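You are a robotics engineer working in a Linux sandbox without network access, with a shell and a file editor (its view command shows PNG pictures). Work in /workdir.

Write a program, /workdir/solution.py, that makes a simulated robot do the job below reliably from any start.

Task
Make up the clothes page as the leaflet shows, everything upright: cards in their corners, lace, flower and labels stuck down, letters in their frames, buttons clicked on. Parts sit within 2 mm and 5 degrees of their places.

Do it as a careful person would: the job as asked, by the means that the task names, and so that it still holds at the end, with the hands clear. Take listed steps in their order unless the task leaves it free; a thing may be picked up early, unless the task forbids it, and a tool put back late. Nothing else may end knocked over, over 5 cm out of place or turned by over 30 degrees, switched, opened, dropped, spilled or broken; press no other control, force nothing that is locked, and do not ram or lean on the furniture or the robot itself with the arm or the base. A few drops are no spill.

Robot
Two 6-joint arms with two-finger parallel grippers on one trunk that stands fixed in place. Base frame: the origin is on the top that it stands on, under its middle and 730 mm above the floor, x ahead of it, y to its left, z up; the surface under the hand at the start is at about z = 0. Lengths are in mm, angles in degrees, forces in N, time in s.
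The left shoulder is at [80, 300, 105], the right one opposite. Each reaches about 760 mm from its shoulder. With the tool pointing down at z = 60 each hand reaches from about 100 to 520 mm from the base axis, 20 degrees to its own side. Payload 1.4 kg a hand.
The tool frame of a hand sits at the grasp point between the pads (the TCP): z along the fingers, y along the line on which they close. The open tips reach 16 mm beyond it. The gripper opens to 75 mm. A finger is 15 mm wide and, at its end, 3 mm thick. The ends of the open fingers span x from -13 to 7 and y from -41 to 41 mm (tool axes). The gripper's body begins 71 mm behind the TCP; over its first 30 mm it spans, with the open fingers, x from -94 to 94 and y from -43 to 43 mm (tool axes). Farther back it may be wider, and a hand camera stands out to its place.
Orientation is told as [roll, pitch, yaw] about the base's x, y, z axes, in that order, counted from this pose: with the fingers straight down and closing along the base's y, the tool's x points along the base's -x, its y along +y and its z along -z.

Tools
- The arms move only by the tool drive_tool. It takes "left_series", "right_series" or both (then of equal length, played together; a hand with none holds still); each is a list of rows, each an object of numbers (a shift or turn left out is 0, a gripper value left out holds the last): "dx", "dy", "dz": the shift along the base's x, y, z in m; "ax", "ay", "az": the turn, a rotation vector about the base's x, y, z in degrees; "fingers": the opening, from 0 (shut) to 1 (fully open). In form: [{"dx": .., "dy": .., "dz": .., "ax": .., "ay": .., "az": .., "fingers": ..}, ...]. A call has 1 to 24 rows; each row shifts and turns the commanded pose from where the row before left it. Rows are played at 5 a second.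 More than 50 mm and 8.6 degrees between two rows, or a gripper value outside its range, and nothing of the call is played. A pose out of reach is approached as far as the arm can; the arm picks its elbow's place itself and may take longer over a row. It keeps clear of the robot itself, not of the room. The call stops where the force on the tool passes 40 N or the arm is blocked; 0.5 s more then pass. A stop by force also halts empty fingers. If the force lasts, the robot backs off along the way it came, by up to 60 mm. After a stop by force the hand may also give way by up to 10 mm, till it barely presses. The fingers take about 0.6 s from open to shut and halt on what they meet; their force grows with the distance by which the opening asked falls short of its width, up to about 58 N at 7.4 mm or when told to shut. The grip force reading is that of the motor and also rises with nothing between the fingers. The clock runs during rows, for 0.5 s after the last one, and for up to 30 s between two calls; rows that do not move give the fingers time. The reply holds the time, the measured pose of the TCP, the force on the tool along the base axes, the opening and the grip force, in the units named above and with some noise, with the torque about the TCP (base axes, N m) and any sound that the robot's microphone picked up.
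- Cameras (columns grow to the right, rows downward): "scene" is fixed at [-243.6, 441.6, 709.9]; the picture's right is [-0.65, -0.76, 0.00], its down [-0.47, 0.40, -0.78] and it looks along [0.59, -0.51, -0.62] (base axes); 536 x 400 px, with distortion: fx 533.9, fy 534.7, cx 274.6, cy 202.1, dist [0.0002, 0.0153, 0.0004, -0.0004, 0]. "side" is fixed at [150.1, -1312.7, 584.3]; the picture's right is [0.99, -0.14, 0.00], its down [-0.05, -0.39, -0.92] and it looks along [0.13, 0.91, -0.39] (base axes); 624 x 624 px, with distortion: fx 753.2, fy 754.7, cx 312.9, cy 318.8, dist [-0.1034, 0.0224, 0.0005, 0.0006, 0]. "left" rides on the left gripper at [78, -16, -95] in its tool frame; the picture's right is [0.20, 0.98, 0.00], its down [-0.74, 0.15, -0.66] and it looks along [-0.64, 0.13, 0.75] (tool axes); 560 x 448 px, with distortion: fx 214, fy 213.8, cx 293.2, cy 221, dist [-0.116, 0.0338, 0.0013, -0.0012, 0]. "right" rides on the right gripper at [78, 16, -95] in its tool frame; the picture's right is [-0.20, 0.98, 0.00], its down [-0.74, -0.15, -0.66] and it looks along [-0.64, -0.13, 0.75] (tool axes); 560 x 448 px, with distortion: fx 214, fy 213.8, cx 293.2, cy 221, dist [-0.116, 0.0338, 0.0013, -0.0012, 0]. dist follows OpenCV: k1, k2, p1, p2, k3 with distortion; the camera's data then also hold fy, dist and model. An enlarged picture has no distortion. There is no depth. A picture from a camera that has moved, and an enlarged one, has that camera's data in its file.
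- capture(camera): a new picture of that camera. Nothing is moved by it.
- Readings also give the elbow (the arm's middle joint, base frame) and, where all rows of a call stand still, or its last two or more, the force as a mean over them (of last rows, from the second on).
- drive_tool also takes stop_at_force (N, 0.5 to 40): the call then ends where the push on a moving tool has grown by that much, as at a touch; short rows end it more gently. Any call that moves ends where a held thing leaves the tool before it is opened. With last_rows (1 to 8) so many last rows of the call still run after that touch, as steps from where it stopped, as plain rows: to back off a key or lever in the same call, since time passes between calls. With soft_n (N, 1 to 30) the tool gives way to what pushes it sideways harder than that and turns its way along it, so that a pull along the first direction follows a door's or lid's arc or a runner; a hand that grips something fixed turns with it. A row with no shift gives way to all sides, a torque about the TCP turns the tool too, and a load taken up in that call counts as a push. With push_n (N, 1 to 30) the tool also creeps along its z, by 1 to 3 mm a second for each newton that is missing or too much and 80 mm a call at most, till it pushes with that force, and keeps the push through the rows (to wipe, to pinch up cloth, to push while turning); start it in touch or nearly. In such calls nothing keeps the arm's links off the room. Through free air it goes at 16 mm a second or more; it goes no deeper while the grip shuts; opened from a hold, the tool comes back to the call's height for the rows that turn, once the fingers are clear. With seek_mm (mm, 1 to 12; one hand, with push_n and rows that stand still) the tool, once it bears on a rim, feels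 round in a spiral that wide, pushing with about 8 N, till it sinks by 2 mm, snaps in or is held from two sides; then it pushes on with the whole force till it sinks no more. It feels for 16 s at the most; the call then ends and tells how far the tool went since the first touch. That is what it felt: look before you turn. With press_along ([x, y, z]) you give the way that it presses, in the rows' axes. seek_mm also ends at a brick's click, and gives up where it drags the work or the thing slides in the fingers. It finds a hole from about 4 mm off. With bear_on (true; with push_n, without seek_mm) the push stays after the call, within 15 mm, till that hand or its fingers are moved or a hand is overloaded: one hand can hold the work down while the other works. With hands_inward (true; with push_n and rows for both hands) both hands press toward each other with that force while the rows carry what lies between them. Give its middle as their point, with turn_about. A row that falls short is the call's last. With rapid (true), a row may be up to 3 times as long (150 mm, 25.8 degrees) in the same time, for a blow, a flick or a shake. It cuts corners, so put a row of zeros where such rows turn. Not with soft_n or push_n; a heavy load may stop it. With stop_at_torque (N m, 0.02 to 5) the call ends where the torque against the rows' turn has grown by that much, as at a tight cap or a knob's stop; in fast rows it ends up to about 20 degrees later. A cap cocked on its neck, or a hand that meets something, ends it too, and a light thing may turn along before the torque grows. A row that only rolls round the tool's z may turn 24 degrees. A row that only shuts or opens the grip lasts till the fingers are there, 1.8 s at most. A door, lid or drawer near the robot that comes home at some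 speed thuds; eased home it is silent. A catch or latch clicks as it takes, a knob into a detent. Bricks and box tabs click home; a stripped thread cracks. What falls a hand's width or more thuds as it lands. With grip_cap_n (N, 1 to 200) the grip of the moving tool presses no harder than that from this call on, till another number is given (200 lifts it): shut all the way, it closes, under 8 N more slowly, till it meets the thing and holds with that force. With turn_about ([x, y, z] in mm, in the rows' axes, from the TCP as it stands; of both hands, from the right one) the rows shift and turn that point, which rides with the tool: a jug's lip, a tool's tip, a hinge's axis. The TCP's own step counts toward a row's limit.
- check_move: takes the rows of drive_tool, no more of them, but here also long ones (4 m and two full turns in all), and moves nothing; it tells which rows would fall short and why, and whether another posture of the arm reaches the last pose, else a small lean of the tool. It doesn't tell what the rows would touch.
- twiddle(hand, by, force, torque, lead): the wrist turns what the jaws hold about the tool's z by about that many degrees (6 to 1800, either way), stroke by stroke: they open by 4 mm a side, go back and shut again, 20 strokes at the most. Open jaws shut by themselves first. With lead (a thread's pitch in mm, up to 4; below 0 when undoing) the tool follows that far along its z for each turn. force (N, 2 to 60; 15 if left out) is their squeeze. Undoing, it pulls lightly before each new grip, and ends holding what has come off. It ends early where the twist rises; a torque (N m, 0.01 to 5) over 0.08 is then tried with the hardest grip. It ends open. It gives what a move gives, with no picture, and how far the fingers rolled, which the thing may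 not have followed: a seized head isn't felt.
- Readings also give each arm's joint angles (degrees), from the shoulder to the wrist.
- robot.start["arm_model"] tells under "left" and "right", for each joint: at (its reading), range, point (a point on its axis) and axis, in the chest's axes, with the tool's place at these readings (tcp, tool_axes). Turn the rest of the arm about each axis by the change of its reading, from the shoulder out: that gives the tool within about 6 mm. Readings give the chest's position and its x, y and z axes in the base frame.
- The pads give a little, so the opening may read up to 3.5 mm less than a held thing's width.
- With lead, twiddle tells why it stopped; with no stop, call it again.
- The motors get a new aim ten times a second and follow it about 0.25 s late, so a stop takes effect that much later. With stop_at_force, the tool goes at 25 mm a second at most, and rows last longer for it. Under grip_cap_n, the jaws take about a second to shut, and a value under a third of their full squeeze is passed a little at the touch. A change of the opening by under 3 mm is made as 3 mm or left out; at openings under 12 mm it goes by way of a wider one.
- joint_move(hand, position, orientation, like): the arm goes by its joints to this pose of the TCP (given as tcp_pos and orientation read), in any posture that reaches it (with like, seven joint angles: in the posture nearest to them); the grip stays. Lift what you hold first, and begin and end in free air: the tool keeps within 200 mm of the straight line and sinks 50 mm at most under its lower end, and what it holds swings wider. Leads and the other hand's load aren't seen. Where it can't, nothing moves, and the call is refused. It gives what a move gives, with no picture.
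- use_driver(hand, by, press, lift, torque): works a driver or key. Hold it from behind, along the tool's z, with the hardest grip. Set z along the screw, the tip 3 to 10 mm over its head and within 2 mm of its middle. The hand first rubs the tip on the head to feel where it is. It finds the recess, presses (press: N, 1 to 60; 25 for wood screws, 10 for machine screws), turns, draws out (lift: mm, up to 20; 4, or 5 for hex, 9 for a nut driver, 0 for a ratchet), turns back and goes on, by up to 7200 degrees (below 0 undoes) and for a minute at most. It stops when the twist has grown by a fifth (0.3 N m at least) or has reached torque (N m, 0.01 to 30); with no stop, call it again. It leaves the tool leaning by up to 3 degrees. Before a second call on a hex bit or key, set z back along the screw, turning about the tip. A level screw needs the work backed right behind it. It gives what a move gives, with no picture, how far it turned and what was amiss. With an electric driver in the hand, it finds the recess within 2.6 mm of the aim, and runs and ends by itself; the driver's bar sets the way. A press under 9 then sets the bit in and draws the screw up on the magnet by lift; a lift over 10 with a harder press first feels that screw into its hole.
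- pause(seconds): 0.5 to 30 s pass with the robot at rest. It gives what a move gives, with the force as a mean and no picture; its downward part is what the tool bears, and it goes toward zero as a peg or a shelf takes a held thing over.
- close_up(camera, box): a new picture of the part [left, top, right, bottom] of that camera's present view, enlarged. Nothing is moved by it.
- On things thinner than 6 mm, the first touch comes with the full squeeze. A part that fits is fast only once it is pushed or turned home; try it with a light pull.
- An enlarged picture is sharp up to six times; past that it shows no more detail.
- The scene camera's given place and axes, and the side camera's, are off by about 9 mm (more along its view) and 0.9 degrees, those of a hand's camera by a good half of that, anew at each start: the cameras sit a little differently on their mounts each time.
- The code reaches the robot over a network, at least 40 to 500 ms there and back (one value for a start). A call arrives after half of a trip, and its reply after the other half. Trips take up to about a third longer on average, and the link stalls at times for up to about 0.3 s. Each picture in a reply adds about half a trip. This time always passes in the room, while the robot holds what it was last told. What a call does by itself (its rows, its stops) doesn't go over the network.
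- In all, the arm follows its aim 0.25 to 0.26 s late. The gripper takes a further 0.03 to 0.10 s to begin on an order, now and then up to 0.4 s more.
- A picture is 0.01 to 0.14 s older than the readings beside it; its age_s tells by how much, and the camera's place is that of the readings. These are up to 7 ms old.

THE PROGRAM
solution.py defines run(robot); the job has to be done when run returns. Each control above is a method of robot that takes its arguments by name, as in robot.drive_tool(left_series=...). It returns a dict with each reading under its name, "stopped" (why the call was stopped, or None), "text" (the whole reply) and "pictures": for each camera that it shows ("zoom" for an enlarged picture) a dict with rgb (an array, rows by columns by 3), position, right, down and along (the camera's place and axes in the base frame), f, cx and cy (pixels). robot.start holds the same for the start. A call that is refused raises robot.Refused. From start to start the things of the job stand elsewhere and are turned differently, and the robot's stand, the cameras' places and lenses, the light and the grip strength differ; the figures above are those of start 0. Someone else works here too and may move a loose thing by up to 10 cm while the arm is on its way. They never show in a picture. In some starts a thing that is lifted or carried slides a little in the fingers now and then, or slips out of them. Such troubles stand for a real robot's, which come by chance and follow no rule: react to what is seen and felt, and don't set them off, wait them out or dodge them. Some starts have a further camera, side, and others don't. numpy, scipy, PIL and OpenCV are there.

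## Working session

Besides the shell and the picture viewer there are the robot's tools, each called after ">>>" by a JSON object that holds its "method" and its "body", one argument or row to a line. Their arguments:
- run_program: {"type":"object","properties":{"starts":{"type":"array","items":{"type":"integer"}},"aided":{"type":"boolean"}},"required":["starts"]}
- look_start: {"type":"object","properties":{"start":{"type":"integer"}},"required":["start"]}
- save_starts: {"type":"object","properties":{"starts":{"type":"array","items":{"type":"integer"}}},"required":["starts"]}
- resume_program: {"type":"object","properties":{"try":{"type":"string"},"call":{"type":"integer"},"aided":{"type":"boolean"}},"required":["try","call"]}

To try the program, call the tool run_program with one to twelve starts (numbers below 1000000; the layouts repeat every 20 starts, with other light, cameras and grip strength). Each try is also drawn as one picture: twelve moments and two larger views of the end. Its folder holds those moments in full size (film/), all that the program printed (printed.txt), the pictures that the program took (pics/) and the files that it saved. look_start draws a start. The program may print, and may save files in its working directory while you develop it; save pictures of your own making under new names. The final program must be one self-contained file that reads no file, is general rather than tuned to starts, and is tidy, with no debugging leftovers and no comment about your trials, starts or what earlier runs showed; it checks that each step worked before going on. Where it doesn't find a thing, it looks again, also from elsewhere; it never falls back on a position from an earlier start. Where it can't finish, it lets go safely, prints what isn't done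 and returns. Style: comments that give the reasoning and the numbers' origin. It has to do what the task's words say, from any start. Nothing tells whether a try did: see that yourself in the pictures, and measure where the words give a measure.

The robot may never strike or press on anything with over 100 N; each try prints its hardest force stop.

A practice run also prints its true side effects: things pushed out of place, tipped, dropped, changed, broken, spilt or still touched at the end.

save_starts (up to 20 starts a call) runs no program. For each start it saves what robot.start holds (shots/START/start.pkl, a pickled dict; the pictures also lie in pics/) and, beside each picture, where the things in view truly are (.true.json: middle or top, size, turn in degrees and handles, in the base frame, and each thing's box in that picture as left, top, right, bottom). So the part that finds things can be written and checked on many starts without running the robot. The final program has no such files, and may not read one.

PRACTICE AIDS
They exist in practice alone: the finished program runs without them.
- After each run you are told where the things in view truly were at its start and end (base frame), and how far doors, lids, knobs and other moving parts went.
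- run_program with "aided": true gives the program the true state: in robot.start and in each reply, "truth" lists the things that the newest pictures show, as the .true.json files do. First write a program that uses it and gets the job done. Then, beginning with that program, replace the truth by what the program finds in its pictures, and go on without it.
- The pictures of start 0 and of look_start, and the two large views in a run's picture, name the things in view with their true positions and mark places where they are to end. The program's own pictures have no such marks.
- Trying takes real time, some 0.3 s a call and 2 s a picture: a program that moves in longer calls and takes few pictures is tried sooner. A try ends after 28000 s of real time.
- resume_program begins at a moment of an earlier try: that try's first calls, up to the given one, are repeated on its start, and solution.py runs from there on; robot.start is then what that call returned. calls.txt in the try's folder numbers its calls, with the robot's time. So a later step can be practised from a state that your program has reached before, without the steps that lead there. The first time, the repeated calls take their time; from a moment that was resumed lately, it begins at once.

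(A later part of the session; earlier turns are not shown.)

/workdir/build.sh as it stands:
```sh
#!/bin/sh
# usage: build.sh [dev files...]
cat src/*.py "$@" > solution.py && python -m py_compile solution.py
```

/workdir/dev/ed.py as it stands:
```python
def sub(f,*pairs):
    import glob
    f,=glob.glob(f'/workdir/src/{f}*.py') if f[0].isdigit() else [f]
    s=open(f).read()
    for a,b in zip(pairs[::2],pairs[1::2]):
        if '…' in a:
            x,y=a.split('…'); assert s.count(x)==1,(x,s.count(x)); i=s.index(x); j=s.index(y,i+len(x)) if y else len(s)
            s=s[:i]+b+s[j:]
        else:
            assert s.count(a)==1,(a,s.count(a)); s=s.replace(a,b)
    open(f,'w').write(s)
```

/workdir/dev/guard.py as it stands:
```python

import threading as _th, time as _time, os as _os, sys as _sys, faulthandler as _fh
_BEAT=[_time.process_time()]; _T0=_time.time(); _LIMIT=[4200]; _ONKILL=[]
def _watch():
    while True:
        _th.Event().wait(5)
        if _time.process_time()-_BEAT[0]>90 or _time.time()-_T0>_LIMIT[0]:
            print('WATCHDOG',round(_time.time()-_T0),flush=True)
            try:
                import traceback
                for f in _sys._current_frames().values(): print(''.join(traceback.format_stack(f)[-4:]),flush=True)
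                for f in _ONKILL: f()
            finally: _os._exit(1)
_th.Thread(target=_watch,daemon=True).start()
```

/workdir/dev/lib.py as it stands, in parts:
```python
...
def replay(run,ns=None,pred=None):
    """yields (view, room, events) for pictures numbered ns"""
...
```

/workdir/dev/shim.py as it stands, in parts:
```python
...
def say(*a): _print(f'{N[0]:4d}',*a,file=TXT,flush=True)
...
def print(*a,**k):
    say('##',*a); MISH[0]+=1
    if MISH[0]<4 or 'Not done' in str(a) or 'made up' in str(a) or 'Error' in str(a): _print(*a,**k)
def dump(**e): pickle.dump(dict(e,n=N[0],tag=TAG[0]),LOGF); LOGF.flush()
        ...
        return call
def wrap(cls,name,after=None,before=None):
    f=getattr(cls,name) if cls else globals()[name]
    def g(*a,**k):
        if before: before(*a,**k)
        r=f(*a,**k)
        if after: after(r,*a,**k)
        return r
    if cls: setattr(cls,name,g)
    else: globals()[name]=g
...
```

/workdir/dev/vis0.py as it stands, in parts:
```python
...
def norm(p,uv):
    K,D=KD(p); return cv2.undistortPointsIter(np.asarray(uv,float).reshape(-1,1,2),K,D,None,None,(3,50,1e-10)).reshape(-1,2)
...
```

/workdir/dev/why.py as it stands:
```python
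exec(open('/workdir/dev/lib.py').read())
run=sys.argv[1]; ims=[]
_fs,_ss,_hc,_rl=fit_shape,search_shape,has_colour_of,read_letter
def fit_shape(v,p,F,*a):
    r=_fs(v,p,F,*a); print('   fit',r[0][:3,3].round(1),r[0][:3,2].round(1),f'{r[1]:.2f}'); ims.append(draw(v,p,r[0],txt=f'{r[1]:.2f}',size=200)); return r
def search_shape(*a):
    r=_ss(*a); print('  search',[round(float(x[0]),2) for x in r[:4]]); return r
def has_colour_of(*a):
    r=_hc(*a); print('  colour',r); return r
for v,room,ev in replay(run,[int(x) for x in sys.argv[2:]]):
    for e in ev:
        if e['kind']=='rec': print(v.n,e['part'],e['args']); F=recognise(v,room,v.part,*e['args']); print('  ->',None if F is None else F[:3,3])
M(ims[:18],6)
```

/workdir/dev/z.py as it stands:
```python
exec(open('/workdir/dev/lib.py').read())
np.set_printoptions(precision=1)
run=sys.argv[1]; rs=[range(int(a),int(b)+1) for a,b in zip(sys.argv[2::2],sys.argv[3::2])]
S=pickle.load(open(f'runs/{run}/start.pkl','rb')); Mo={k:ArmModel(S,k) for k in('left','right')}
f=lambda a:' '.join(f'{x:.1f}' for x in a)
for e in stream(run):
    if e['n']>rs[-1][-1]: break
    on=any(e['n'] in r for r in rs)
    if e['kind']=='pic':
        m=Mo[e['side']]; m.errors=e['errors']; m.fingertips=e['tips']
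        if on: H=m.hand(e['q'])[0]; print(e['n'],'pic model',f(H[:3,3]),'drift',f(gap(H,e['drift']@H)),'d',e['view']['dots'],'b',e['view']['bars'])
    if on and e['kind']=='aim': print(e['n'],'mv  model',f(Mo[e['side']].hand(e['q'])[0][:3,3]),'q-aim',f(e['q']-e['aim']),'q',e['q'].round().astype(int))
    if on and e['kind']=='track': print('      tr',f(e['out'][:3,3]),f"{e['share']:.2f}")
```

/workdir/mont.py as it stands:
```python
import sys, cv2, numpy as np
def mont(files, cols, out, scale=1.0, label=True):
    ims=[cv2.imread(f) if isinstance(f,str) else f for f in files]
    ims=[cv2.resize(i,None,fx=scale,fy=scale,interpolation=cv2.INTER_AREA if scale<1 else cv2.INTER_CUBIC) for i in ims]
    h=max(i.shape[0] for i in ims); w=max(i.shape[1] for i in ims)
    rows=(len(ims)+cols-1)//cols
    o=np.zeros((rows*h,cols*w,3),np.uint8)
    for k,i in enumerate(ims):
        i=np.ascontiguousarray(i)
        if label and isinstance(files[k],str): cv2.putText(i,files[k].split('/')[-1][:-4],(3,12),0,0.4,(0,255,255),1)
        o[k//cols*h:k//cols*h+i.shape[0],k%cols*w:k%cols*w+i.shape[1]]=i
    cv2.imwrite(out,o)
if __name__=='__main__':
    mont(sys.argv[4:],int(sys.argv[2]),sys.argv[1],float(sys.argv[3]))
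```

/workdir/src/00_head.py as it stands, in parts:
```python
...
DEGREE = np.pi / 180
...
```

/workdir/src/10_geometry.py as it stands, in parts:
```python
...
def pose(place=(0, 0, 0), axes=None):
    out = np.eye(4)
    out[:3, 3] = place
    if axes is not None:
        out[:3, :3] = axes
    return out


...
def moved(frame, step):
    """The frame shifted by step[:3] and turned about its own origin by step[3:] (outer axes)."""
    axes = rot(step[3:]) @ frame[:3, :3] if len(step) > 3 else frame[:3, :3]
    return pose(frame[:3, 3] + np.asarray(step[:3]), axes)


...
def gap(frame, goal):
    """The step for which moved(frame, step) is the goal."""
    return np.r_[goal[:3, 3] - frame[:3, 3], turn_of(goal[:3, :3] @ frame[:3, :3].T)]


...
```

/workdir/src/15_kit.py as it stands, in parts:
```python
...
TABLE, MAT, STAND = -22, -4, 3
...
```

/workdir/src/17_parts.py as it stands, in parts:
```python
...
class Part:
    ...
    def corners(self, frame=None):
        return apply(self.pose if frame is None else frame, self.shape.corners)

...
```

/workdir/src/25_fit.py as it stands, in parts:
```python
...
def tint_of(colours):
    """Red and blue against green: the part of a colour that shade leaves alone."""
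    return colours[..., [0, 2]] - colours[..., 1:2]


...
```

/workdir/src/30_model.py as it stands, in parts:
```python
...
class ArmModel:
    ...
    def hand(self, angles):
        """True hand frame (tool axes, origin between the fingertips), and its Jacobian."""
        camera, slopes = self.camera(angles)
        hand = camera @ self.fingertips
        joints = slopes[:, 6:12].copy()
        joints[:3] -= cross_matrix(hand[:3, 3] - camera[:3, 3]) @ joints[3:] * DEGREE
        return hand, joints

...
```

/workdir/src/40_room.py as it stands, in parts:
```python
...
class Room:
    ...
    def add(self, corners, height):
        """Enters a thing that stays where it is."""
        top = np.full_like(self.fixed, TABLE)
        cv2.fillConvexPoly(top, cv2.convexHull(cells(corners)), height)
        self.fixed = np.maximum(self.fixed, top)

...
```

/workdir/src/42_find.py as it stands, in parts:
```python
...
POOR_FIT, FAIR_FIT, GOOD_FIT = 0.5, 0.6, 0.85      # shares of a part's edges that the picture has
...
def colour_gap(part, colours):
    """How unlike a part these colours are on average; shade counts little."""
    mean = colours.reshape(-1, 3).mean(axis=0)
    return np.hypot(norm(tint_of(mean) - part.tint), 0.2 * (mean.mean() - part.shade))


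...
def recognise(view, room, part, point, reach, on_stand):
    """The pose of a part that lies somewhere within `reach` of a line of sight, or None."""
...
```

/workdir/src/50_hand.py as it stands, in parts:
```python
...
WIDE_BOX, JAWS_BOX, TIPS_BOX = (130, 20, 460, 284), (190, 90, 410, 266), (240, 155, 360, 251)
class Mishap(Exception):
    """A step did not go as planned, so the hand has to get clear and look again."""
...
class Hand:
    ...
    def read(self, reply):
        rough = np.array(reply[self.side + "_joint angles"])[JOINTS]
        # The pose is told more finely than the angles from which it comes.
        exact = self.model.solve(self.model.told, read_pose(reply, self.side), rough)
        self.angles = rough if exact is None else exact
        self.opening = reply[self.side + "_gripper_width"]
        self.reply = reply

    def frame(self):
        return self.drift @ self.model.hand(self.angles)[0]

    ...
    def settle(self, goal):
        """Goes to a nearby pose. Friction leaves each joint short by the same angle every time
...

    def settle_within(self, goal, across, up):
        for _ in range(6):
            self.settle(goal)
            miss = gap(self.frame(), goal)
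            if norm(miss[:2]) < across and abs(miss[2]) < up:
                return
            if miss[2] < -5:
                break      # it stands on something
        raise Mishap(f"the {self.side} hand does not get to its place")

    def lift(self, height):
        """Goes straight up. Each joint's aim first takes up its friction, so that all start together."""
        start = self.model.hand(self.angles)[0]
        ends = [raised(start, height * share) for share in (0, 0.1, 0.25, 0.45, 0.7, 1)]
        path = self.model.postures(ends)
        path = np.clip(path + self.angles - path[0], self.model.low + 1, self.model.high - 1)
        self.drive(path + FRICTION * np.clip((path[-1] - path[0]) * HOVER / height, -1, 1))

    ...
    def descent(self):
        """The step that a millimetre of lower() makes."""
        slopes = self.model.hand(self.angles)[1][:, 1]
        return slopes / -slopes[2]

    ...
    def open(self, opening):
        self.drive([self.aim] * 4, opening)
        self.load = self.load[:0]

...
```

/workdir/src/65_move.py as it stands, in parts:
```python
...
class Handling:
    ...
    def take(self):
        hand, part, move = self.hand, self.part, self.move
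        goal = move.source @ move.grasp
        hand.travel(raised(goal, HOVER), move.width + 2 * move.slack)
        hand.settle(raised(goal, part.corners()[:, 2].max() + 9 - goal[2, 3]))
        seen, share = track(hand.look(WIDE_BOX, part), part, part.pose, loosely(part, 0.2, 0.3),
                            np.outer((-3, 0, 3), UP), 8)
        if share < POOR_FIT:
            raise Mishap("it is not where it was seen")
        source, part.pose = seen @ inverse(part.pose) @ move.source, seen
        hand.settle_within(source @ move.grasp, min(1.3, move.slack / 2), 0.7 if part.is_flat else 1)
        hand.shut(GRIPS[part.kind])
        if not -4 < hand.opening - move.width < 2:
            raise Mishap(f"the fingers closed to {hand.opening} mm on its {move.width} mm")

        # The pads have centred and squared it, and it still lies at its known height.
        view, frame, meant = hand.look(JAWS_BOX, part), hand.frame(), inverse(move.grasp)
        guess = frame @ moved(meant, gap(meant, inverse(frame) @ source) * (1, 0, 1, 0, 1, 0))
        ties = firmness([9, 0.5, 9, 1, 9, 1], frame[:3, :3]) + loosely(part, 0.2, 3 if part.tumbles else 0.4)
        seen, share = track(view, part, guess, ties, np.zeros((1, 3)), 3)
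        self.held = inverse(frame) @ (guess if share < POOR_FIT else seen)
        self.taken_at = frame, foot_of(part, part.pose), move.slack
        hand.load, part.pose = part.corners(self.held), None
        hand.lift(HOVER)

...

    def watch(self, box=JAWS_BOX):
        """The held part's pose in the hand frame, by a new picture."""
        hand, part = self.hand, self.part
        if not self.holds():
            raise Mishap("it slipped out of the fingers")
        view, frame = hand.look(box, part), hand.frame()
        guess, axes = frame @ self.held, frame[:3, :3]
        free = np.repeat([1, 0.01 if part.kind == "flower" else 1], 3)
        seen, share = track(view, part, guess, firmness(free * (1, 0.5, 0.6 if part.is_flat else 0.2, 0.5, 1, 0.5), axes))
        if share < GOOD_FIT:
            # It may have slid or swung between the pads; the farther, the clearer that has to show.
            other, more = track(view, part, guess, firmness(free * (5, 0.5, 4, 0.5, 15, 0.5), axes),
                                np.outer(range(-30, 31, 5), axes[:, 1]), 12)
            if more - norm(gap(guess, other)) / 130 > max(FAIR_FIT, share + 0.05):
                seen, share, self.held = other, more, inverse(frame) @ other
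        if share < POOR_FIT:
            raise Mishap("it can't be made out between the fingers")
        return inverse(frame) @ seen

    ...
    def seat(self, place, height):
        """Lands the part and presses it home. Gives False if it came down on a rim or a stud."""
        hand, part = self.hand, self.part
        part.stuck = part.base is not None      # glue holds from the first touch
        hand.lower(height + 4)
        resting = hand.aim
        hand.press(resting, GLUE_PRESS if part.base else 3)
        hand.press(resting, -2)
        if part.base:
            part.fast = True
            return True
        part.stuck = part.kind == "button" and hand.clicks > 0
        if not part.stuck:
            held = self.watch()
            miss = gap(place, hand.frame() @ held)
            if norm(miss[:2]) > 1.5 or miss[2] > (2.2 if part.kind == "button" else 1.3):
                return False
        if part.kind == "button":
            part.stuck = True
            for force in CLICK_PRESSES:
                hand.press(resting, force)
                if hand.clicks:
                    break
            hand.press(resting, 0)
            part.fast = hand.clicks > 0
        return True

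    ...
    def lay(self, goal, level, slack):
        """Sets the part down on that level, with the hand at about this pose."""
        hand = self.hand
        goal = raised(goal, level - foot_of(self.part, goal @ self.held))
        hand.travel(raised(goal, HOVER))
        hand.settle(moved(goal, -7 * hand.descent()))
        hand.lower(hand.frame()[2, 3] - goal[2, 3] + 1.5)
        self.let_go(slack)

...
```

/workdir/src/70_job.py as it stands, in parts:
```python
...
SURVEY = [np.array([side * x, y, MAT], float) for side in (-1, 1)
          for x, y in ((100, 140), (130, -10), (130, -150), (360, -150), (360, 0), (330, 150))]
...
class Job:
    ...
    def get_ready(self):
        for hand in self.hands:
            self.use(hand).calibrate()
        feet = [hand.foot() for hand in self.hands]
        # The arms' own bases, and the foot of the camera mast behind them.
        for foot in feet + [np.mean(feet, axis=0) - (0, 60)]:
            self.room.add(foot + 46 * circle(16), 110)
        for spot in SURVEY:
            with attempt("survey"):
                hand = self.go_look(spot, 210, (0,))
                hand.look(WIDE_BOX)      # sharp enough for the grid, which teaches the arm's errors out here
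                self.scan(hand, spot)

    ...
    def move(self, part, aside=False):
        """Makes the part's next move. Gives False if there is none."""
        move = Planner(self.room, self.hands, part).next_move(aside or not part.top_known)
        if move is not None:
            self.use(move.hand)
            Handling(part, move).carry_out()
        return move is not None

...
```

```bash
cd /workdir && cat > /tmp/e.py <<'E'
exec(open('/workdir/dev/ed.py').read())
sub('42','''    # A flat top keeps its colour;…

def loosely''','''    colours = colours[shown]
    if not part.is_flat:
        # Shaded sides lose much of their colour, so the more vivid half counts.
        vividness = norm(tint_of(colours), axis=1)
        colours = colours[vividness >= np.median(vividness)]
    limits = [0.13 if part.is_flat else 0.35] + [colour_gap(other, colours) for other in rivals]
    return colour_gap(part, colours) <= min(limits)
''')
sub('50','''    def settle_within(…    def lift(''','''    def settle_within(self, goal, across, up):
        """Settles again and again; gives whether the hand got that near."""
        for _ in range(6):
            self.settle(goal)
            miss = gap(self.frame(), goal)
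            if norm(miss[:2]) < across and abs(miss[2]) < up:
                return True
            if miss[2] < -5:
                break      # it stands on something
        return False

''')
sub('65','''        hand.settle_within(source @ move.grasp, min(1.3, move.slack / 2), 0.7 if part.is_flat else 1)
''','''        if not hand.settle_within(source @ move.grasp, min(1.3, move.slack / 2), 0.7 if part.is_flat else 1):
            raise Mishap("the fingers do not get round it")
''','''        hand.settle(moved(goal, -7 * hand.descent()))
''','''        # A stand is narrow; elsewhere some millimetres don't matter.
        hand.settle_within(moved(goal, -7 * hand.descent()), 4 if self.part.tumbles else 1, 3)
''','''    def watch(self, box=JAWS_BOX):''','''    def watch(self, box=JAWS_BOX, aloft=True):''',
'''        if share < GOOD_FIT:
            # It may have slid''','''        if share < (GOOD_FIT if aloft else POOR_FIT):
            # It may have slid''','''            held = self.watch()
            miss''','''            held = self.watch(aloft=False)
            miss''')
sub('70','''        for spot in SURVEY:
            with''','''        # The robot counts a low beam between the bases as its trunk, and keeps the hands off it.
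        self.room.add([foot + (0, y) for foot in feet for y in (-46, 46)], TABLE + 30)
        for spot in SURVEY:
            with''')
E
python /tmp/e.py; cat > dev/recdiff.py <<'E'
exec(open('/workdir/dev/lib.py').read())
n=0
for run in sys.argv[1:]:
  for v,room,ev in replay(run,pred=lambda c,ev:any(e['kind']=='rec' and e['marks'] is None and e['args'][1]<20 for e in ev)):
    for e in ev:
      if e['kind']=='rec':
        F=recognise(v,room,v.part,*e['args']); o=e['out']; n+=1
        if (F is None)!=(o is None) or (F is not None and norm((F-o)[:3,3])>.5): print(run[-2:],v.n,e['part'],None if o is None else o[:3,3].round(),'->',None if F is None else F[:3,3].round(),end='; ')
print(n)
E
python dev/recdiff.py 013_start22 013_start20 013_start24 & python dev/recdiff.py 013_start26 013_start36 013_start25; wait; ./lg 013_start26 590 1300 | grep "##" | cut -d' ' -f3- | sed 's/^## //' | uniq -c | cut -c1-80; ./lg 013_start36 360 400 "lower|shut"; ./lg 013_start20 878 886
```

```text
22 375 letter L None -> [405. -40. -13.]; 22 377 letter L None -> [405. -40. -13.]; 22 384 letter L None -> [405. -40. -13.]; 22 386 letter L None -> [405. -40. -13.]; 22 393 letter L None -> [405. -40. -13.]; 22 395 letter L None -> [405. -40. -13.]; 22 402 letter L None -> [405. -41. -13.]; 22 404 letter L None -> [405. -41. -13.]; 22 434 letter L None -> [405. -40. -13.]; 22 436 letter L None -> [405. -40. -13.]; 22 443 letter L None -> [405. -40. -13.]; 22 445 letter L None -> [405. -40. -13.]; 22 665 letter L None -> [405. -40. -13.]; 22 667 letter L None -> [405. -40. -13.]; 22 674 letter L None -> [405. -41. -13.]; 22 676 letter L None -> [405. -40. -13.]; 148
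26 808 letter O None -> [404. 147. -16.]; 26 810 letter O None -> [404. 147. -16.]; 26 817 letter O None -> [404. 147. -16.]; 26 819 letter O None -> [404. 147. -16.]; 26 828 letter O None -> [404. 147. -16.]; 26 830 letter O None -> [404. 147. -16.]; 26 856 letter O None -> [404. 147. -16.]; 26 862 letter O None -> [404. 147. -16.]; 26 864 letter O None -> [404. 147. -16.]; 36 409 letter C None -> [ -64. -179.  -13.]; 36 411 letter C None -> [ -64. -179.  -13.]; 36 418 letter C None -> [ -64. -179.  -13.]; 36 420 letter C None -> [ -64. -179.  -13.]; 36 427 letter C None -> [ -64. -179.  -13.]; 36 429 letter C None -> [ -64. -179.  -13.]; 36 436 letter C None -> [ -64. -179.  -13.]; 36 438 letter C None -> [ -64. -179.  -13.]; 36 815 letter C None -> [ -62. -179.  -13.]; 36 817 letter C None -> [ -62. -179.  -13.]; 36 824 letter C None -> [ -62. -179.  -13.]; 36 826 letter C None -> [ -62. -179.  -13.]; 36 833 letter C None -> [ -62. -179.  -13.]; 36 835 letter C None -> [ -62. -179.  -13.]; 36 842 letter C None -> [ -62. -179.  -13.]; 36 844 letter C None -> [ -62. -179.  -13.]; 25 900 letter L None -> [ -23. -177.  -13.]; 25 902 letter L None -> [ -23. -177.  -13.]; 25 909 letter L None -> [ -23. -176.  -13.]; 25 911 letter L None -> [ -23. -176.  -13.]; 25 918 letter L None -> [ -23. -177.  -13.]; 25 920 letter L None -> [ -23. -177.  -13.]; 25 929 letter L None -> [ -23. -177.  -13.]; 25 931 letter L None -> [ -23. -177.  -13.]; 25 938 letter L None -> [ -23. -177.  -13.]; 25 940 letter L None -> [ -23. -177.  -13.]; 205
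      2 letter C: it can't be lined up with its place
      3 letter C: the right hand does not get to its place
      8 letter L: the right hand does not get to its place
      1 letter O: the right hand does not get to its place
      1 letter T: it sits so in the fingers that they would touch down first
      1 letter T: the right hand does not get to its place
      8 letter H: the right hand does not get to its place
      8 letter E: the right hand does not get to its place
      6 letter S: the right hand does not get to its place
 361 id letter C [-60.1 -179.1 -13] 8 -> None True d0 b0
 363 id letter C [-121.1 -188.1 0] 8 -> [-122.5 -184.7 -13 51.6 91.3 91.6] False d0 b0
 363 MOVE letter C left tilt 0 0 idx 1 5 54 0 slack 6.0 6.0 [-62.7 -179.4 -13]
 366 track letter C [0.3 -1 -0.1 0 0.1 1.1] 0.78 d0 b0
 369 track letter C [0.2 -0.1 -0.1 1.2 0.9 0.1] 0.72 d0 b0
 379 id letter C [-63.9 -180.6 -13.4] 8 -> [-64 -180.2 -13 57 85.6 85.7] True d0 b0
 379 MOVE letter C left tilt 0 0 idx 1 4 54 0 slack 6.0 6.0 [-62.7 -179.3 -13]
 385 track letter C [-0.1 -0.2 0 -1.4 -0.8 0.1] 0.75 d0 b0
 395 id letter C [-64.4 -179.4 -14.7] 8 -> [-64.3 -178.5 -13 -56.9 -85.8 85.8] True d0 b0
 395 MOVE letter C left tilt 40 -30 idx 1 2 62 1 slack 6.0 6.0 [-153.8 -45.4 4.7]
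 398 track letter C [-3 -2.1 -0.1 0 0 1.1] 0.70 d0 b0
 878 track button 4 [0.3 -0.7 0 0 0 -2.6] 0.97 d8 b0
 878 id button 4 [85.6 -73.7 4.9] 8 -> [85.9 -74.4 5 0 0 7.4] True d8 b0
 878 PLACED button 4 [-0.1 -0.4 0 0 0 7.4] t 1517.3
 880 track floral card [0 -0.1 0 -1.4 -0.4 0] 0.91 d49 b0
 880 track button 1 [-0.4 0 0 0 0 2.6] 0.89 d49 b0
 880 track button 2 [-0.2 0.3 0 0 0 -4.1] 0.92 d49 b0
 882 track outfit card [0 0 0 -1.5 0.3 0.1] 0.98 d42 b11
 884 track style card [-0.1 0 0 -1.5 -0.5 -0.1] 0.96 d39 b0
 886 track brands card [0 -0.1 0 -2.1 -0.3 -0.1] 0.95 d49 b0
 886 track button 3 [-0.2 0 0 0 0 -4.8] 0.90 d49 b0
 886 track button 4 [-0.2 0.2 0 0 0 4.2] 0.89 d49 b0
 886 OVER ['lace', 'flower', 'letter C']
```

```bash
cd /workdir && cat > dev/placed.py <<'E'
import sys,re,glob,numpy as np
D={}
for f in glob.glob(f'/workdir/runs/{sys.argv[1]}_*/log.txt'):
    for l in open(f):
        g=re.search(r'PLACED (.*) \[(.*)\]',l)
        if g:
            v=np.array(g[2].split(),float); k=[w for w in ('card','letter','label','lace','flower','button') if w in g[1]][0]
            h={'card':(28.5,38),'letter':(9,9)}.get(k,(0,0)); D.setdefault(k,[]).append((abs(v[:2])+np.radians(abs(v[5]))*np.array(h)).max())
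for k,v in D.items(): print(k,len(v),np.percentile(v,(50,90,100)).round(2))
E
python dev/placed.py 013
cat > /tmp/e.py <<'E'
exec(open('/workdir/dev/ed.py').read())
sub('70','''        turn = np.arccos(min(…    def move(''','''        if part.kind == "button":
            return norm(miss[:3]) < 2 and part.pose[2, 2] > np.cos(5 * DEGREE)
        if part.base:
            return norm(miss[:3]) < 2 and norm(miss[3:]) < 5
        # Corners and frames leave 0.8 mm of play; what is clearly further out sits on their rim.
        return (abs(part.corners() - part.corners(part.place)) < (1.4, 1.4, 2)).all()

''')
E
python /tmp/e.py; cat > sm <<'E'
#!/bin/sh
# usage: sm RUNNUMBER : mishaps per start, condensed
for d in runs/$1_*; do echo "== ${d#runs/} moves $(grep -c MOVE $d/log.txt)"; grep -E "##|FAILED|OVER \['|Error" $d/log.txt | sed 's/  */ /g; s/^ //; s/## //; s/stopped in row [0-9]* //; s/; the commanded.*//; s/ t [0-9.]*$//' | uniq -c -f1 | sed 's/^ *1 //; s/^ *\([0-9]*\) \([0-9]* \)/\2x\1 /' | cut -c1-100 | head -${2:-14}; done
E
chmod +x sm; sed -i 's/if MISH\[0\]<4 or/if MISH[0]<0 or/' dev/shim.py; ./build.sh dev/guard.py dev/shim.py
```

```text
card 24 [0.5  0.75 1.  ]
label 6 [0.35 1.15 1.2 ]
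letter 35 [0.42 0.61 0.73]
button 11 [0.5 0.6 0.6]
lace 1 [0.6 0.6 0.6]
flower 1 [1.4 1.4 1.4]
```

>>> {"method": "run_program", "body": {
  "starts": [25,26,36,23,27,30,38,39],
  "aided": true
}}

```text
start 25: the program ran to its end; ended at 172 s after 142 calls; force stops 0; side effects: page photo is still touched; picture: runs/015_start25/film.png
truly, at the start (base frame, mm): outfit card middle [453.0, 185.0, 28.0], turned -90.0 degrees; floral card middle [353.0, 310.0, 28.0], turned -90.0 degrees; style card middle [353.0, 185.0, 28.0], turned -90.0 degrees; brands card middle [453.0, 310.0, 28.0], turned -90.0 degrees; lace trim middle [258.0, 290.0, 27.0], turned -90.0 degrees; peach flower middle [258.0, 175.0, 33.0], turned -90.0 degrees; clothing label middle [338.0, -280.0, 28.0], turned -90.0 degrees; clothing label middle [338.0, -365.0, 28.0], turned -90.0 degrees; clothing label middle [338.0, -195.0, 28.0], turned -90.0 degrees; letter tile middle [505.0, -250.0, 24.0], turned 127.0 degrees; letter tile middle [488.0, -343.0, 24.0], turned -94.0 degrees; letter tile middle [411.0, -388.0, 24.0], turned 109.0 degrees; letter tile middle [369.0, -198.0, 24.0], turned -146.0 degrees; letter tile middle [437.0, -266.0, 24.0], turned -100.0 degrees; letter tile middle [408.0, -197.0, 24.0], turned -106.0 degrees; letter tile middle [451.0, -403.0, 24.0], turned -150.0 degrees
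truly, at the end (base frame, mm): outfit card middle [363.0, 37.0, 25.0], turned -90.0 degrees; floral card middle [353.0, 310.0, 28.0], turned -90.0 degrees; style card middle [353.0, 185.0, 28.0], turned -90.0 degrees; brands card middle [453.0, 310.0, 28.0], turned -90.0 degrees; lace trim middle [258.0, 290.0, 27.0], turned -90.0 degrees; peach flower middle [258.0, 175.0, 33.0], turned -90.0 degrees; clothing label middle [338.0, -280.0, 28.0], turned -90.0 degrees; clothing label middle [338.0, -365.0, 28.0], turned -90.0 degrees; clothing label middle [338.0, -195.0, 28.0], turned -90.0 degrees; letter tile middle [505.0, -250.0, 24.0], turned 127.0 degrees; letter tile middle [488.0, -343.0, 24.0], turned -94.0 degrees; letter tile middle [411.0, -388.0, 24.0], turned 109.0 degrees; letter tile middle [369.0, -198.0, 24.0], turned -146.0 degrees; letter tile middle [437.0, -266.0, 24.0], turned -100.0 degrees; letter tile middle [408.0, -197.0, 24.0], turned -106.0 degrees; letter tile middle [451.0, -403.0, 24.0], turned -150.0 degrees
ion.py", line 1966, in g
    if after: after(r,*a,**k)
              ~~~~~^^^^^^^^^^
TypeError: <lambda>() got an unexpected keyword argument 'aloft'

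calls 142 cpu 16 wall 170 MB 283

start 26: the program ran to its end; ended at 235 s after 137 calls; force stops 0; side effects: page photo is still touched; picture: runs/015_start26/film.png
truly, at the start (base frame, mm): outfit card middle [453.0, 135.0, 28.0], turned -90.0 degrees; floral card middle [353.0, 260.0, 28.0], turned -90.0 degrees; style card middle [353.0, 135.0, 28.0], turned -90.0 degrees; brands card middle [453.0, 260.0, 28.0], turned -90.0 degrees; lace trim middle [258.0, 240.0, 27.0], turned -90.0 degrees; peach flower middle [258.0, 125.0, 33.0], turned -90.0 degrees; clothing label middle [338.0, -330.0, 28.0], turned -90.0 degrees; clothing label middle [338.0, -415.0, 28.0], turned -90.0 degrees; clothing label middle [338.0, -245.0, 28.0], turned -90.0 degrees; letter tile middle [451.0, -526.0, 6.0], turned -159.0 degrees; letter tile middle [429.0, -396.0, 24.0], turned 146.0 degrees; letter tile middle [484.0, -473.0, 10.0], turned 119.0 degrees; letter tile middle [484.0, 48.0, 24.0], turned -136.0 degrees; letter tile middle [478.0, -381.0, 24.0], turned 32.0 degrees; letter tile middle [494.0, -189.0, 24.0], turned 109.0 degrees; letter tile middle [402.0, -350.0, 24.0], turned -18.0 degrees
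truly, at the end (base frame, mm): outfit card middle [363.0, -13.0, 25.0], turned -90.0 degrees; floral card middle [353.0, 260.0, 28.0], turned -90.0 degrees; style card middle [353.0, 135.0, 28.0], turned -90.0 degrees; brands card middle [453.0, 260.0, 28.0], turned -90.0 degrees; lace trim middle [258.0, 240.0, 27.0], turned -90.0 degrees; peach flower middle [258.0, 125.0, 33.0], turned -90.0 degrees; clothing label middle [338.0, -330.0, 28.0], turned -90.0 degrees; clothing label middle [338.0, -415.0, 28.0], turned -90.0 degrees; clothing label middle [338.0, -245.0, 28.0], turned -90.0 degrees; letter tile middle [451.0, -526.0, 6.0], turned -159.0 degrees; letter tile middle [429.0, -396.0, 24.0], turned 145.0 degrees; letter tile middle [484.0, -473.0, 10.0], turned 119.0 degrees; letter tile middle [484.0, 48.0, 24.0], turned -136.0 degrees; letter tile middle [478.0, -381.0, 24.0], turned 32.0 degrees; letter tile middle [494.0, -189.0, 24.0], turned 109.0 degrees; letter tile middle [402.0, -350.0, 24.0], turned -18.0 degrees
ion.py", line 1966, in g
    if after: after(r,*a,**k)
              ~~~~~^^^^^^^^^^
TypeError: <lambda>() got an unexpected keyword argument 'aloft'

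calls 137 cpu 16 wall 217 MB 285

start 36: the program ran to its end; ended at 209 s after 159 calls; force stops 0; side effects: page photo is still touched; picture: runs/015_start36/film.png
truly, at the start (base frame, mm): outfit card middle [453.0, 185.0, 28.0], turned -90.0 degrees; floral card middle [353.0, 310.0, 28.0], turned -90.0 degrees; style card middle [353.0, 185.0, 28.0], turned -90.0 degrees; brands card middle [453.0, 310.0, 28.0], turned -90.0 degrees; lace trim middle [258.0, 290.0, 27.0], turned -90.0 degrees; peach flower middle [258.0, 175.0, 33.0], turned -90.0 degrees; clothing label middle [338.0, -280.0, 28.0], turned -90.0 degrees; clothing label middle [338.0, -365.0, 28.0], turned -90.0 degrees; clothing label middle [338.0, -195.0, 28.0], turned -90.0 degrees; letter tile middle [447.0, -430.0, 9.0], turned 169.0 degrees; letter tile middle [520.0, -418.0, 6.0], turned -147.0 degrees; letter tile middle [450.0, -285.0, 24.0], turned 128.0 degrees; letter tile middle [467.0, -26.0, 24.0], turned 10.0 degrees; letter tile middle [394.0, -305.0, 24.0], turned -145.0 degrees; letter tile middle [373.0, -200.0, 24.0], turned -78.0 degrees; letter tile middle [429.0, -452.0, 6.0], turned 72.0 degrees
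truly, at the end (base frame, mm): outfit card middle [363.0, 38.0, 25.0], turned -90.0 degrees; floral card middle [353.0, 310.0, 28.0], turned -90.0 degrees; style card middle [353.0, 185.0, 28.0], turned -90.0 degrees; brands card middle [453.0, 310.0, 28.0], turned -90.0 degrees; lace trim middle [258.0, 290.0, 27.0], turned -90.0 degrees; peach flower middle [258.0, 175.0, 33.0], turned -90.0 degrees; clothing label middle [338.0, -280.0, 28.0], turned -90.0 degrees; clothing label middle [338.0, -365.0, 28.0], turned -90.0 degrees; clothing label middle [338.0, -195.0, 28.0], turned -90.0 degrees; letter tile middle [447.0, -430.0, 9.0], turned 169.0 degrees; letter tile middle [520.0, -418.0, 6.0], turned -147.0 degrees; letter tile middle [450.0, -285.0, 24.0], turned 128.0 degrees; letter tile middle [467.0, -26.0, 24.0], turned 10.0 degrees; letter tile middle [394.0, -305.0, 24.0], turned -145.0 degrees; letter tile middle [373.0, -200.0, 24.0], turned -78.0 degrees; letter tile middle [429.0, -452.0, 6.0], turned 72.0 degrees
ion.py", line 1966, in g
    if after: after(r,*a,**k)
              ~~~~~^^^^^^^^^^
TypeError: <lambda>() got an unexpected keyword argument 'aloft'

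calls 159 cpu 17 wall 197 MB 280

start 23: the program ran to its end; ended at 223 s after 138 calls; force stops 0; side effects: page photo is still touched; picture: runs/015_start23/film.png
truly, at the start (base frame, mm): outfit card middle [453.0, 235.0, 28.0], turned -90.0 degrees; floral card middle [353.0, 360.0, 28.0], turned -90.0 degrees; style card middle [353.0, 235.0, 28.0], turned -90.0 degrees; brands card middle [453.0, 360.0, 28.0], turned -90.0 degrees; lace trim middle [258.0, 340.0, 27.0], turned -90.0 degrees; peach flower middle [258.0, 225.0, 33.0], turned -90.0 degrees; clothing label middle [338.0, -230.0, 28.0], turned -90.0 degrees; clothing label middle [338.0, -315.0, 28.0], turned -90.0 degrees; clothing label middle [338.0, -145.0, 28.0], turned -90.0 degrees; letter tile middle [522.0, -332.0, 9.0], turned -88.0 degrees; letter tile middle [506.0, -261.0, 24.0], turned 63.0 degrees; letter tile middle [328.0, -374.0, 9.0], turned -5.0 degrees; letter tile middle [392.0, -108.0, 24.0], turned -145.0 degrees; letter tile middle [396.0, -225.0, 24.0], turned -41.0 degrees; letter tile middle [465.0, -37.0, 24.0], turned 92.0 degrees; letter tile middle [436.0, -357.0, 24.0], turned 106.0 degrees
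truly, at the end (base frame, mm): outfit card middle [363.0, 88.0, 25.0], turned -90.0 degrees; floral card middle [353.0, 360.0, 28.0], turned -90.0 degrees; style card middle [353.0, 235.0, 28.0], turned -90.0 degrees; brands card middle [453.0, 360.0, 28.0], turned -90.0 degrees; lace trim middle [258.0, 340.0, 27.0], turned -90.0 degrees; peach flower middle [258.0, 225.0, 33.0], turned -90.0 degrees; clothing label middle [338.0, -230.0, 28.0], turned -90.0 degrees; clothing label middle [338.0, -315.0, 28.0], turned -90.0 degrees; clothing label middle [338.0, -145.0, 28.0], turned -90.0 degrees; letter tile middle [522.0, -332.0, 9.0], turned -88.0 degrees; letter tile middle [506.0, -261.0, 24.0], turned 63.0 degrees; letter tile middle [328.0, -374.0, 9.0], turned -5.0 degrees; letter tile middle [392.0, -108.0, 24.0], turned -145.0 degrees; letter tile middle [396.0, -225.0, 24.0], turned -41.0 degrees; letter tile middle [465.0, -37.0, 24.0], turned 92.0 degrees; letter tile middle [436.0, -357.0, 24.0], turned 106.0 degrees
ion.py", line 1966, in g
    if after: after(r,*a,**k)
              ~~~~~^^^^^^^^^^
TypeError: <lambda>() got an unexpected keyword argument 'aloft'

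calls 138 cpu 16 wall 203 MB 284

start 27: the program ran to its end; ended at 188 s after 146 calls; force stops 0; side effects: page photo is still touched; picture: runs/015_start27/film.png
truly, at the start (base frame, mm): outfit card middle [453.0, 135.0, 28.0], turned -90.0 degrees; floral card middle [353.0, 260.0, 28.0], turned -90.0 degrees; style card middle [353.0, 135.0, 28.0], turned -90.0 degrees; brands card middle [453.0, 260.0, 28.0], turned -90.0 degrees; lace trim middle [258.0, 240.0, 27.0], turned -90.0 degrees; peach flower middle [258.0, 125.0, 33.0], turned -90.0 degrees; clothing label middle [338.0, -330.0, 28.0], turned -90.0 degrees; clothing label middle [338.0, -415.0, 28.0], turned -90.0 degrees; clothing label middle [338.0, -245.0, 28.0], turned -90.0 degrees; letter tile middle [478.0, -438.0, 24.0], turned 111.0 degrees; letter tile middle [433.0, -477.0, 6.0], turned -65.0 degrees; letter tile middle [472.0, -360.0, 24.0], turned -33.0 degrees; letter tile middle [494.0, -124.0, 24.0], turned 22.0 degrees; letter tile middle [524.0, -394.0, 9.0], turned -47.0 degrees; letter tile middle [463.0, -50.0, 24.0], turned -77.0 degrees; letter tile middle [496.0, -313.0, 24.0], turned 76.0 degrees
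truly, at the end (base frame, mm): outfit card middle [363.0, -12.0, 25.0], turned -90.0 degrees; floral card middle [353.0, 260.0, 28.0], turned -90.0 degrees; style card middle [353.0, 135.0, 28.0], turned -90.0 degrees; brands card middle [453.0, 260.0, 28.0], turned -90.0 degrees; lace trim middle [258.0, 240.0, 27.0], turned -90.0 degrees; peach flower middle [258.0, 125.0, 33.0], turned -90.0 degrees; clothing label middle [338.0, -330.0, 28.0], turned -90.0 degrees; clothing label middle [338.0, -415.0, 28.0], turned -90.0 degrees; clothing label middle [338.0, -245.0, 28.0], turned -90.0 degrees; letter tile middle [478.0, -438.0, 24.0], turned 111.0 degrees; letter tile middle [433.0, -477.0, 6.0], turned -65.0 degrees; letter tile middle [472.0, -360.0, 24.0], turned -33.0 degrees; letter tile middle [494.0, -124.0, 24.0], turned 22.0 degrees; letter tile middle [524.0, -394.0, 9.0], turned -47.0 degrees; letter tile middle [463.0, -50.0, 24.0], turned -77.0 degrees; letter tile middle [496.0, -313.0, 24.0], turned 76.0 degrees
ion.py", line 1966, in g
    if after: after(r,*a,**k)
              ~~~~~^^^^^^^^^^
TypeError: <lambda>() got an unexpected keyword argument 'aloft'

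calls 146 cpu 16 wall 188 MB 284

start 30: the program ran to its end; ended at 258 s after 186 calls; force stops 0; side effects: page floral is still touched; picture: runs/015_start30/film.png
truly, at the start (base frame, mm): outfit card middle [453.0, 135.0, 28.0], turned -90.0 degrees; floral card middle [353.0, 260.0, 28.0], turned -90.0 degrees; style card middle [353.0, 135.0, 28.0], turned -90.0 degrees; brands card middle [453.0, 260.0, 28.0], turned -90.0 degrees; lace trim middle [258.0, 240.0, 27.0], turned -90.0 degrees; peach flower middle [258.0, 125.0, 33.0], turned -90.0 degrees; clothing label middle [338.0, -330.0, 28.0], turned -90.0 degrees; clothing label middle [338.0, -415.0, 28.0], turned -90.0 degrees; clothing label middle [338.0, -245.0, 28.0], turned -90.0 degrees; letter tile middle [375.0, -298.0, 24.0], turned 51.0 degrees; letter tile middle [525.0, -445.0, 9.0], turned 91.0 degrees; letter tile middle [540.0, -362.0, 6.0], turned -69.0 degrees; letter tile middle [493.0, -120.0, 24.0], turned -16.0 degrees; letter tile middle [458.0, -366.0, 24.0], turned -61.0 degrees; letter tile middle [481.0, -184.0, 24.0], turned 158.0 degrees; letter tile middle [494.0, -307.0, 24.0], turned 55.0 degrees
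truly, at the end (base frame, mm): outfit card middle [363.0, -13.0, 25.0], turned -90.0 degrees; floral card middle [363.0, -99.0, 26.0], turned -90.0 degrees; style card middle [353.0, 135.0, 28.0], turned -90.0 degrees; brands card middle [453.0, 260.0, 28.0], turned -90.0 degrees; lace trim middle [258.0, 240.0, 27.0], turned -90.0 degrees; peach flower middle [258.0, 125.0, 33.0], turned -90.0 degrees; clothing label middle [338.0, -330.0, 28.0], turned -90.0 degrees; clothing label middle [338.0, -415.0, 28.0], turned -90.0 degrees; clothing label middle [338.0, -245.0, 28.0], turned -90.0 degrees; letter tile middle [375.0, -298.0, 24.0], turned 51.0 degrees; letter tile middle [525.0, -445.0, 9.0], turned 91.0 degrees; letter tile middle [540.0, -362.0, 6.0], turned -69.0 degrees; letter tile middle [493.0, -120.0, 24.0], turned -16.0 degrees; letter tile middle [458.0, -366.0, 24.0], turned -61.0 degrees; letter tile middle [481.0, -184.0, 24.0], turned 158.0 degrees; letter tile middle [494.0, -307.0, 24.0], turned 55.0 degrees
ion.py", line 1966, in g
    if after: after(r,*a,**k)
              ~~~~~^^^^^^^^^^
TypeError: <lambda>() got an unexpected keyword argument 'aloft'

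calls 186 cpu 19 wall 251 MB 285

start 38: the program ran to its end; ended at 278 s after 191 calls; force stops 0; side effects: page photo is still touched; picture: runs/015_start38/film.png
truly, at the start (base frame, mm): outfit card middle [453.0, 135.0, 28.0], turned -90.0 degrees; floral card middle [353.0, 260.0, 28.0], turned -90.0 degrees; style card middle [353.0, 135.0, 28.0], turned -90.0 degrees; brands card middle [453.0, 260.0, 28.0], turned -90.0 degrees; lace trim middle [258.0, 240.0, 27.0], turned -90.0 degrees; peach flower middle [258.0, 125.0, 33.0], turned -90.0 degrees; clothing label middle [338.0, -330.0, 28.0], turned -90.0 degrees; clothing label middle [338.0, -415.0, 28.0], turned -90.0 degrees; clothing label middle [338.0, -245.0, 28.0], turned -90.0 degrees; letter tile middle [334.0, -497.0, 6.0], turned 144.0 degrees; letter tile middle [394.0, -406.0, 24.0], turned -78.0 degrees; letter tile middle [440.0, -456.0, 24.0], turned 159.0 degrees; letter tile middle [497.0, -100.0, 24.0], turned -137.0 degrees; letter tile middle [442.0, -395.0, 24.0], turned 40.0 degrees; letter tile middle [470.0, -46.0, 24.0], turned -113.0 degrees; letter tile middle [525.0, -347.0, 9.0], turned 40.0 degrees
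truly, at the end (base frame, mm): outfit card middle [363.0, -12.0, 25.0], turned -90.0 degrees; floral card middle [353.0, 260.0, 28.0], turned -90.0 degrees; style card middle [353.0, 135.0, 28.0], turned -90.0 degrees; brands card middle [453.0, 260.0, 28.0], turned -90.0 degrees; lace trim middle [258.0, 240.0, 27.0], turned -90.0 degrees; peach flower middle [258.0, 125.0, 33.0], turned -90.0 degrees; clothing label middle [338.0, -330.0, 28.0], turned -90.0 degrees; clothing label middle [338.0, -415.0, 28.0], turned -90.0 degrees; clothing label middle [338.0, -245.0, 28.0], turned -90.0 degrees; letter tile middle [334.0, -497.0, 6.0], turned 144.0 degrees; letter tile middle [394.0, -406.0, 24.0], turned -78.0 degrees; letter tile middle [440.0, -456.0, 24.0], turned 159.0 degrees; letter tile middle [497.0, -100.0, 24.0], turned -137.0 degrees; letter tile middle [442.0, -395.0, 24.0], turned 40.0 degrees; letter tile middle [470.0, -46.0, 24.0], turned -113.0 degrees; letter tile middle [525.0, -347.0, 9.0], turned 40.0 degrees
ion.py", line 1966, in g
    if after: after(r,*a,**k)
              ~~~~~^^^^^^^^^^
TypeError: <lambda>() got an unexpected keyword argument 'aloft'

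calls 191 cpu 19 wall 272 MB 288

start 39: the program ran to its end; ended at 181 s after 145 calls; force stops 0; side effects: page photo is still touched; picture: runs/015_start39/film.png
truly, at the start (base frame, mm): outfit card middle [453.0, 135.0, 28.0], turned -90.0 degrees; floral card middle [353.0, 260.0, 28.0], turned -90.0 degrees; style card middle [353.0, 135.0, 28.0], turned -90.0 degrees; brands card middle [453.0, 260.0, 28.0], turned -90.0 degrees; lace trim middle [258.0, 240.0, 27.0], turned -90.0 degrees; peach flower middle [258.0, 125.0, 33.0], turned -90.0 degrees; clothing label middle [338.0, -330.0, 28.0], turned -90.0 degrees; clothing label middle [338.0, -415.0, 28.0], turned -90.0 degrees; clothing label middle [338.0, -245.0, 28.0], turned -90.0 degrees; letter tile middle [383.0, -364.0, 24.0], turned -157.0 degrees; letter tile middle [528.0, -387.0, 9.0], turned 141.0 degrees; letter tile middle [503.0, -347.0, 24.0], turned 8.0 degrees; letter tile middle [475.0, -129.0, 24.0], turned -52.0 degrees; letter tile middle [401.0, -457.0, 24.0], turned 38.0 degrees; letter tile middle [488.0, -210.0, 24.0], turned -149.0 degrees; letter tile middle [526.0, -441.0, 6.0], turned -171.0 degrees
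truly, at the end (base frame, mm): outfit card middle [363.0, -13.0, 25.0], turned -90.0 degrees; floral card middle [353.0, 260.0, 28.0], turned -90.0 degrees; style card middle [353.0, 135.0, 28.0], turned -90.0 degrees; brands card middle [453.0, 260.0, 28.0], turned -90.0 degrees; lace trim middle [258.0, 240.0, 27.0], turned -90.0 degrees; peach flower middle [258.0, 125.0, 33.0], turned -90.0 degrees; clothing label middle [338.0, -330.0, 28.0], turned -90.0 degrees; clothing label middle [338.0, -415.0, 28.0], turned -90.0 degrees; clothing label middle [338.0, -245.0, 28.0], turned -90.0 degrees; letter tile middle [383.0, -364.0, 24.0], turned -157.0 degrees; letter tile middle [528.0, -387.0, 9.0], turned 141.0 degrees; letter tile middle [503.0, -347.0, 24.0], turned 8.0 degrees; letter tile middle [475.0, -129.0, 24.0], turned -52.0 degrees; letter tile middle [401.0, -457.0, 24.0], turned 38.0 degrees; letter tile middle [488.0, -210.0, 24.0], turned -149.0 degrees; letter tile middle [526.0, -441.0, 6.0], turned -171.0 degrees
ion.py", line 1966, in g
    if after: after(r,*a,**k)
              ~~~~~^^^^^^^^^^
TypeError: <lambda>() got an unexpected keyword argument 'aloft'

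calls 145 cpu 16 wall 185 MB 288
```

```bash
cd /workdir; ./sm 015; python dev/placed.py 015
```

```text
== 015_start23 moves 1
TypeError: <lambda>() got an unexpected keyword argument 'aloft'
== 015_start25 moves 1
TypeError: <lambda>() got an unexpected keyword argument 'aloft'
== 015_start26 moves 1
TypeError: <lambda>() got an unexpected keyword argument 'aloft'
== 015_start27 moves 1
TypeError: <lambda>() got an unexpected keyword argument 'aloft'
== 015_start30 moves 3
132 outfit card: the fingers do not get round it
153 outfit card: (left hand): the held thing left the tool
TypeError: <lambda>() got an unexpected keyword argument 'aloft'
== 015_start36 moves 2
132 outfit card: the fingers do not get round it
TypeError: <lambda>() got an unexpected keyword argument 'aloft'
== 015_start38 moves 2
162 outfit card: it can't be lined up with its place
TypeError: <lambda>() got an unexpected keyword argument 'aloft'
== 015_start39 moves 1
TypeError: <lambda>() got an unexpected keyword argument 'aloft'
card 1 [0.47 0.47 0.47]
```

```bash
cd /workdir && cat > /tmp/e.py <<'E'
exec(open('/workdir/dev/ed.py').read())
sub('/workdir/dev/shim.py','''        if before: before(*a,**k)…        return r
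    if cls''','''        safe(before,*a); r=f(*a,**k); safe(after,r,*a)
''','def wrap(','''def safe(f,*a):
    try: f and f(*a)
    except Exception: say('shim Error',traceback.format_exc()[-200:])
def wrap(''')
E
python /tmp/e.py; python dev/z.py 015_start30 121 130 | cut -c1-75;  python dev/z.py 015_start36 124 130| cut -c1-75; python dev/z.py 015_start38 136 156 | grep mv| cut -c1-95; ./lg 015_start38 130 158 | cut -c1-50
```

```text
121 pic model -219.9 164.7 41.6 drift -0.7 -0.5 -0.5 -0.1 -0.1 0.1 d 0 b 24
122 mv  model -208.7 116.1 35.7 q-aim -0.1 0.8 -0.3 0.2 0.5 0.2 q [ 27  37 
123 mv  model -206.4 116.0 17.0 q-aim 0.4 -0.6 -0.5 0.5 0.8 0.4 q [ 27  37 
124 pic model -206.3 115.8 17.0 drift 0.9 -0.7 0.1 -0.1 -0.0 -0.1 d 0 b 30
      tr -204.9 116.6 5.5 0.82
125 mv  model -206.1 118.3 5.6 q-aim 0.2 -0.9 -0.2 0.1 0.2 0.5 q [ 27  37  
126 mv  model -205.5 117.3 5.6 q-aim 0.4 -0.8 -0.5 0.5 0.4 0.3 q [ 27  37  
127 mv  model -206.5 117.2 5.3 q-aim 0.4 -0.7 -0.5 0.5 0.6 0.5 q [ 27  37  
128 mv  model -206.9 117.3 3.7 q-aim 0.3 -0.7 -0.1 0.1 0.5 0.4 q [ 27  37  
129 mv  model -207.0 116.2 3.1 q-aim 0.3 -0.5 -0.3 0.6 0.3 0.3 q [ 27  37  
130 mv  model -206.4 116.9 2.9 q-aim 0.3 -0.6 -0.1 0.2 0.3 0.1 q [ 27  37  
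124 pic model -206.4 115.0 13.5 drift 0.4 -0.5 -0.2 -0.1 -0.0 -0.2 d 0 b 28
      tr -205.4 115.8 5.4 1.00
125 mv  model -206.6 116.5 6.0 q-aim 0.4 -0.6 -0.8 0.8 0.5 0.5 q [ 21  38  
126 mv  model -207.0 116.0 3.0 q-aim 0.4 -0.6 -0.2 0.2 0.5 0.5 q [ 21  38  
127 mv  model -207.9 117.0 3.4 q-aim 0.2 -0.4 -0.6 0.5 0.5 0.1 q [ 21  38  
128 mv  model -207.7 115.1 5.4 q-aim 0.3 -1.1 0.0 0.3 0.4 0.5 q [ 21  38  7
129 mv  model -206.8 116.8 5.1 q-aim 0.4 -1.0 -0.1 0.1 0.6 0.2 q [ 21  38  
130 mv  model -207.4 117.4 6.0 q-aim 0.2 -0.7 -0.8 0.6 0.4 0.4 q [ 21  38  
137 mv  model -58.9 29.3 10.7 q-aim 0.1 -0.9 -0.8 0.5 0.4 0.2 q [ 47  41  65  69  84 -41]
139 mv  model -59.1 25.9 5.7 q-aim 0.5 -0.9 0.3 -0.1 0.6 0.6 q [ 48  41  66  68  84 -41]
141 mv  model -57.9 25.8 8.7 q-aim 0.4 -0.6 -0.7 0.8 0.4 0.2 q [ 48  41  65  69  84 -41]
143 mv  model -57.9 28.4 8.8 q-aim 0.3 -0.3 -1.4 1.0 0.5 0.2 q [ 47  42  64  69  84 -41]
145 mv  model -57.6 27.9 6.2 q-aim 0.3 -0.4 -0.7 0.3 0.4 0.5 q [ 47  42  65  69  84 -41]
147 mv  model -61.0 26.2 5.3 q-aim 0.3 -0.6 -0.0 0.5 0.8 0.5 q [ 47  41  66  69  85 -41]
149 mv  model -57.4 27.3 9.3 q-aim 0.4 -1.1 -0.0 -0.1 0.5 0.5 q [ 48  41  65  68  84 -41]
151 mv  model -57.8 26.5 8.6 q-aim 0.4 -0.9 -0.3 0.3 0.4 0.4 q [ 48  41  65  69  84 -41]
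153 mv  model -57.8 26.7 33.2 q-aim -0.0 0.1 -0.8 0.7 -0.0 -0.0 q [ 48  41  60  74  84 -41]
154 mv  model -206.4 116.3 36.1 q-aim 0.2 0.8 -0.3 -0.2 0.4 0.3 q [ 25  38  64  76  84 -63]
155 mv  model -207.2 116.9 11.7 q-aim 0.0 -0.2 -1.1 0.9 0.2 0.1 q [ 25  37  71  68  83 -64]
156 mv  model -207.8 115.3 9.9 q-aim 0.2 -0.4 -0.3 0.4 0.6 0.4 q [ 25  37  72  68  84 -64]
 132 watch [3.2 2.1 37.5 0.1 -0.1 -0.6] dots 126
 134 watch [0.9 -1 4 -0.5 0.6 -0.4] dots 52
 136 watch [-0.2 -0.9 6.7 0.5 -0.2 0.1] dots 57
 138 watch [0.4 2.4 8.7 0.6 -0.6 0.1] dots 52
 140 watch [-0.1 -0.6 3.6 0.4 -0.3 0.2] dots 52
 142 watch [1.3 -1.1 6.6 0.2 -0.2 -0.4] dots 57
 144 watch [1.4 1.3 6.7 0.2 -0.3 -0.1] dots 58
 146 watch [1.6 1.2 4.2 0.3 -0.4 0.1] dots 49
 148 watch [-2.1 -0.6 2.9 0.1 0.3 0.2] dots 51
 150 watch [1.8 0.4 7.1 0.7 -0.7 0] dots 55
 152 watch [1.6 -0.2 6.4 0.5 -0.6 -0.1] dots 61
```

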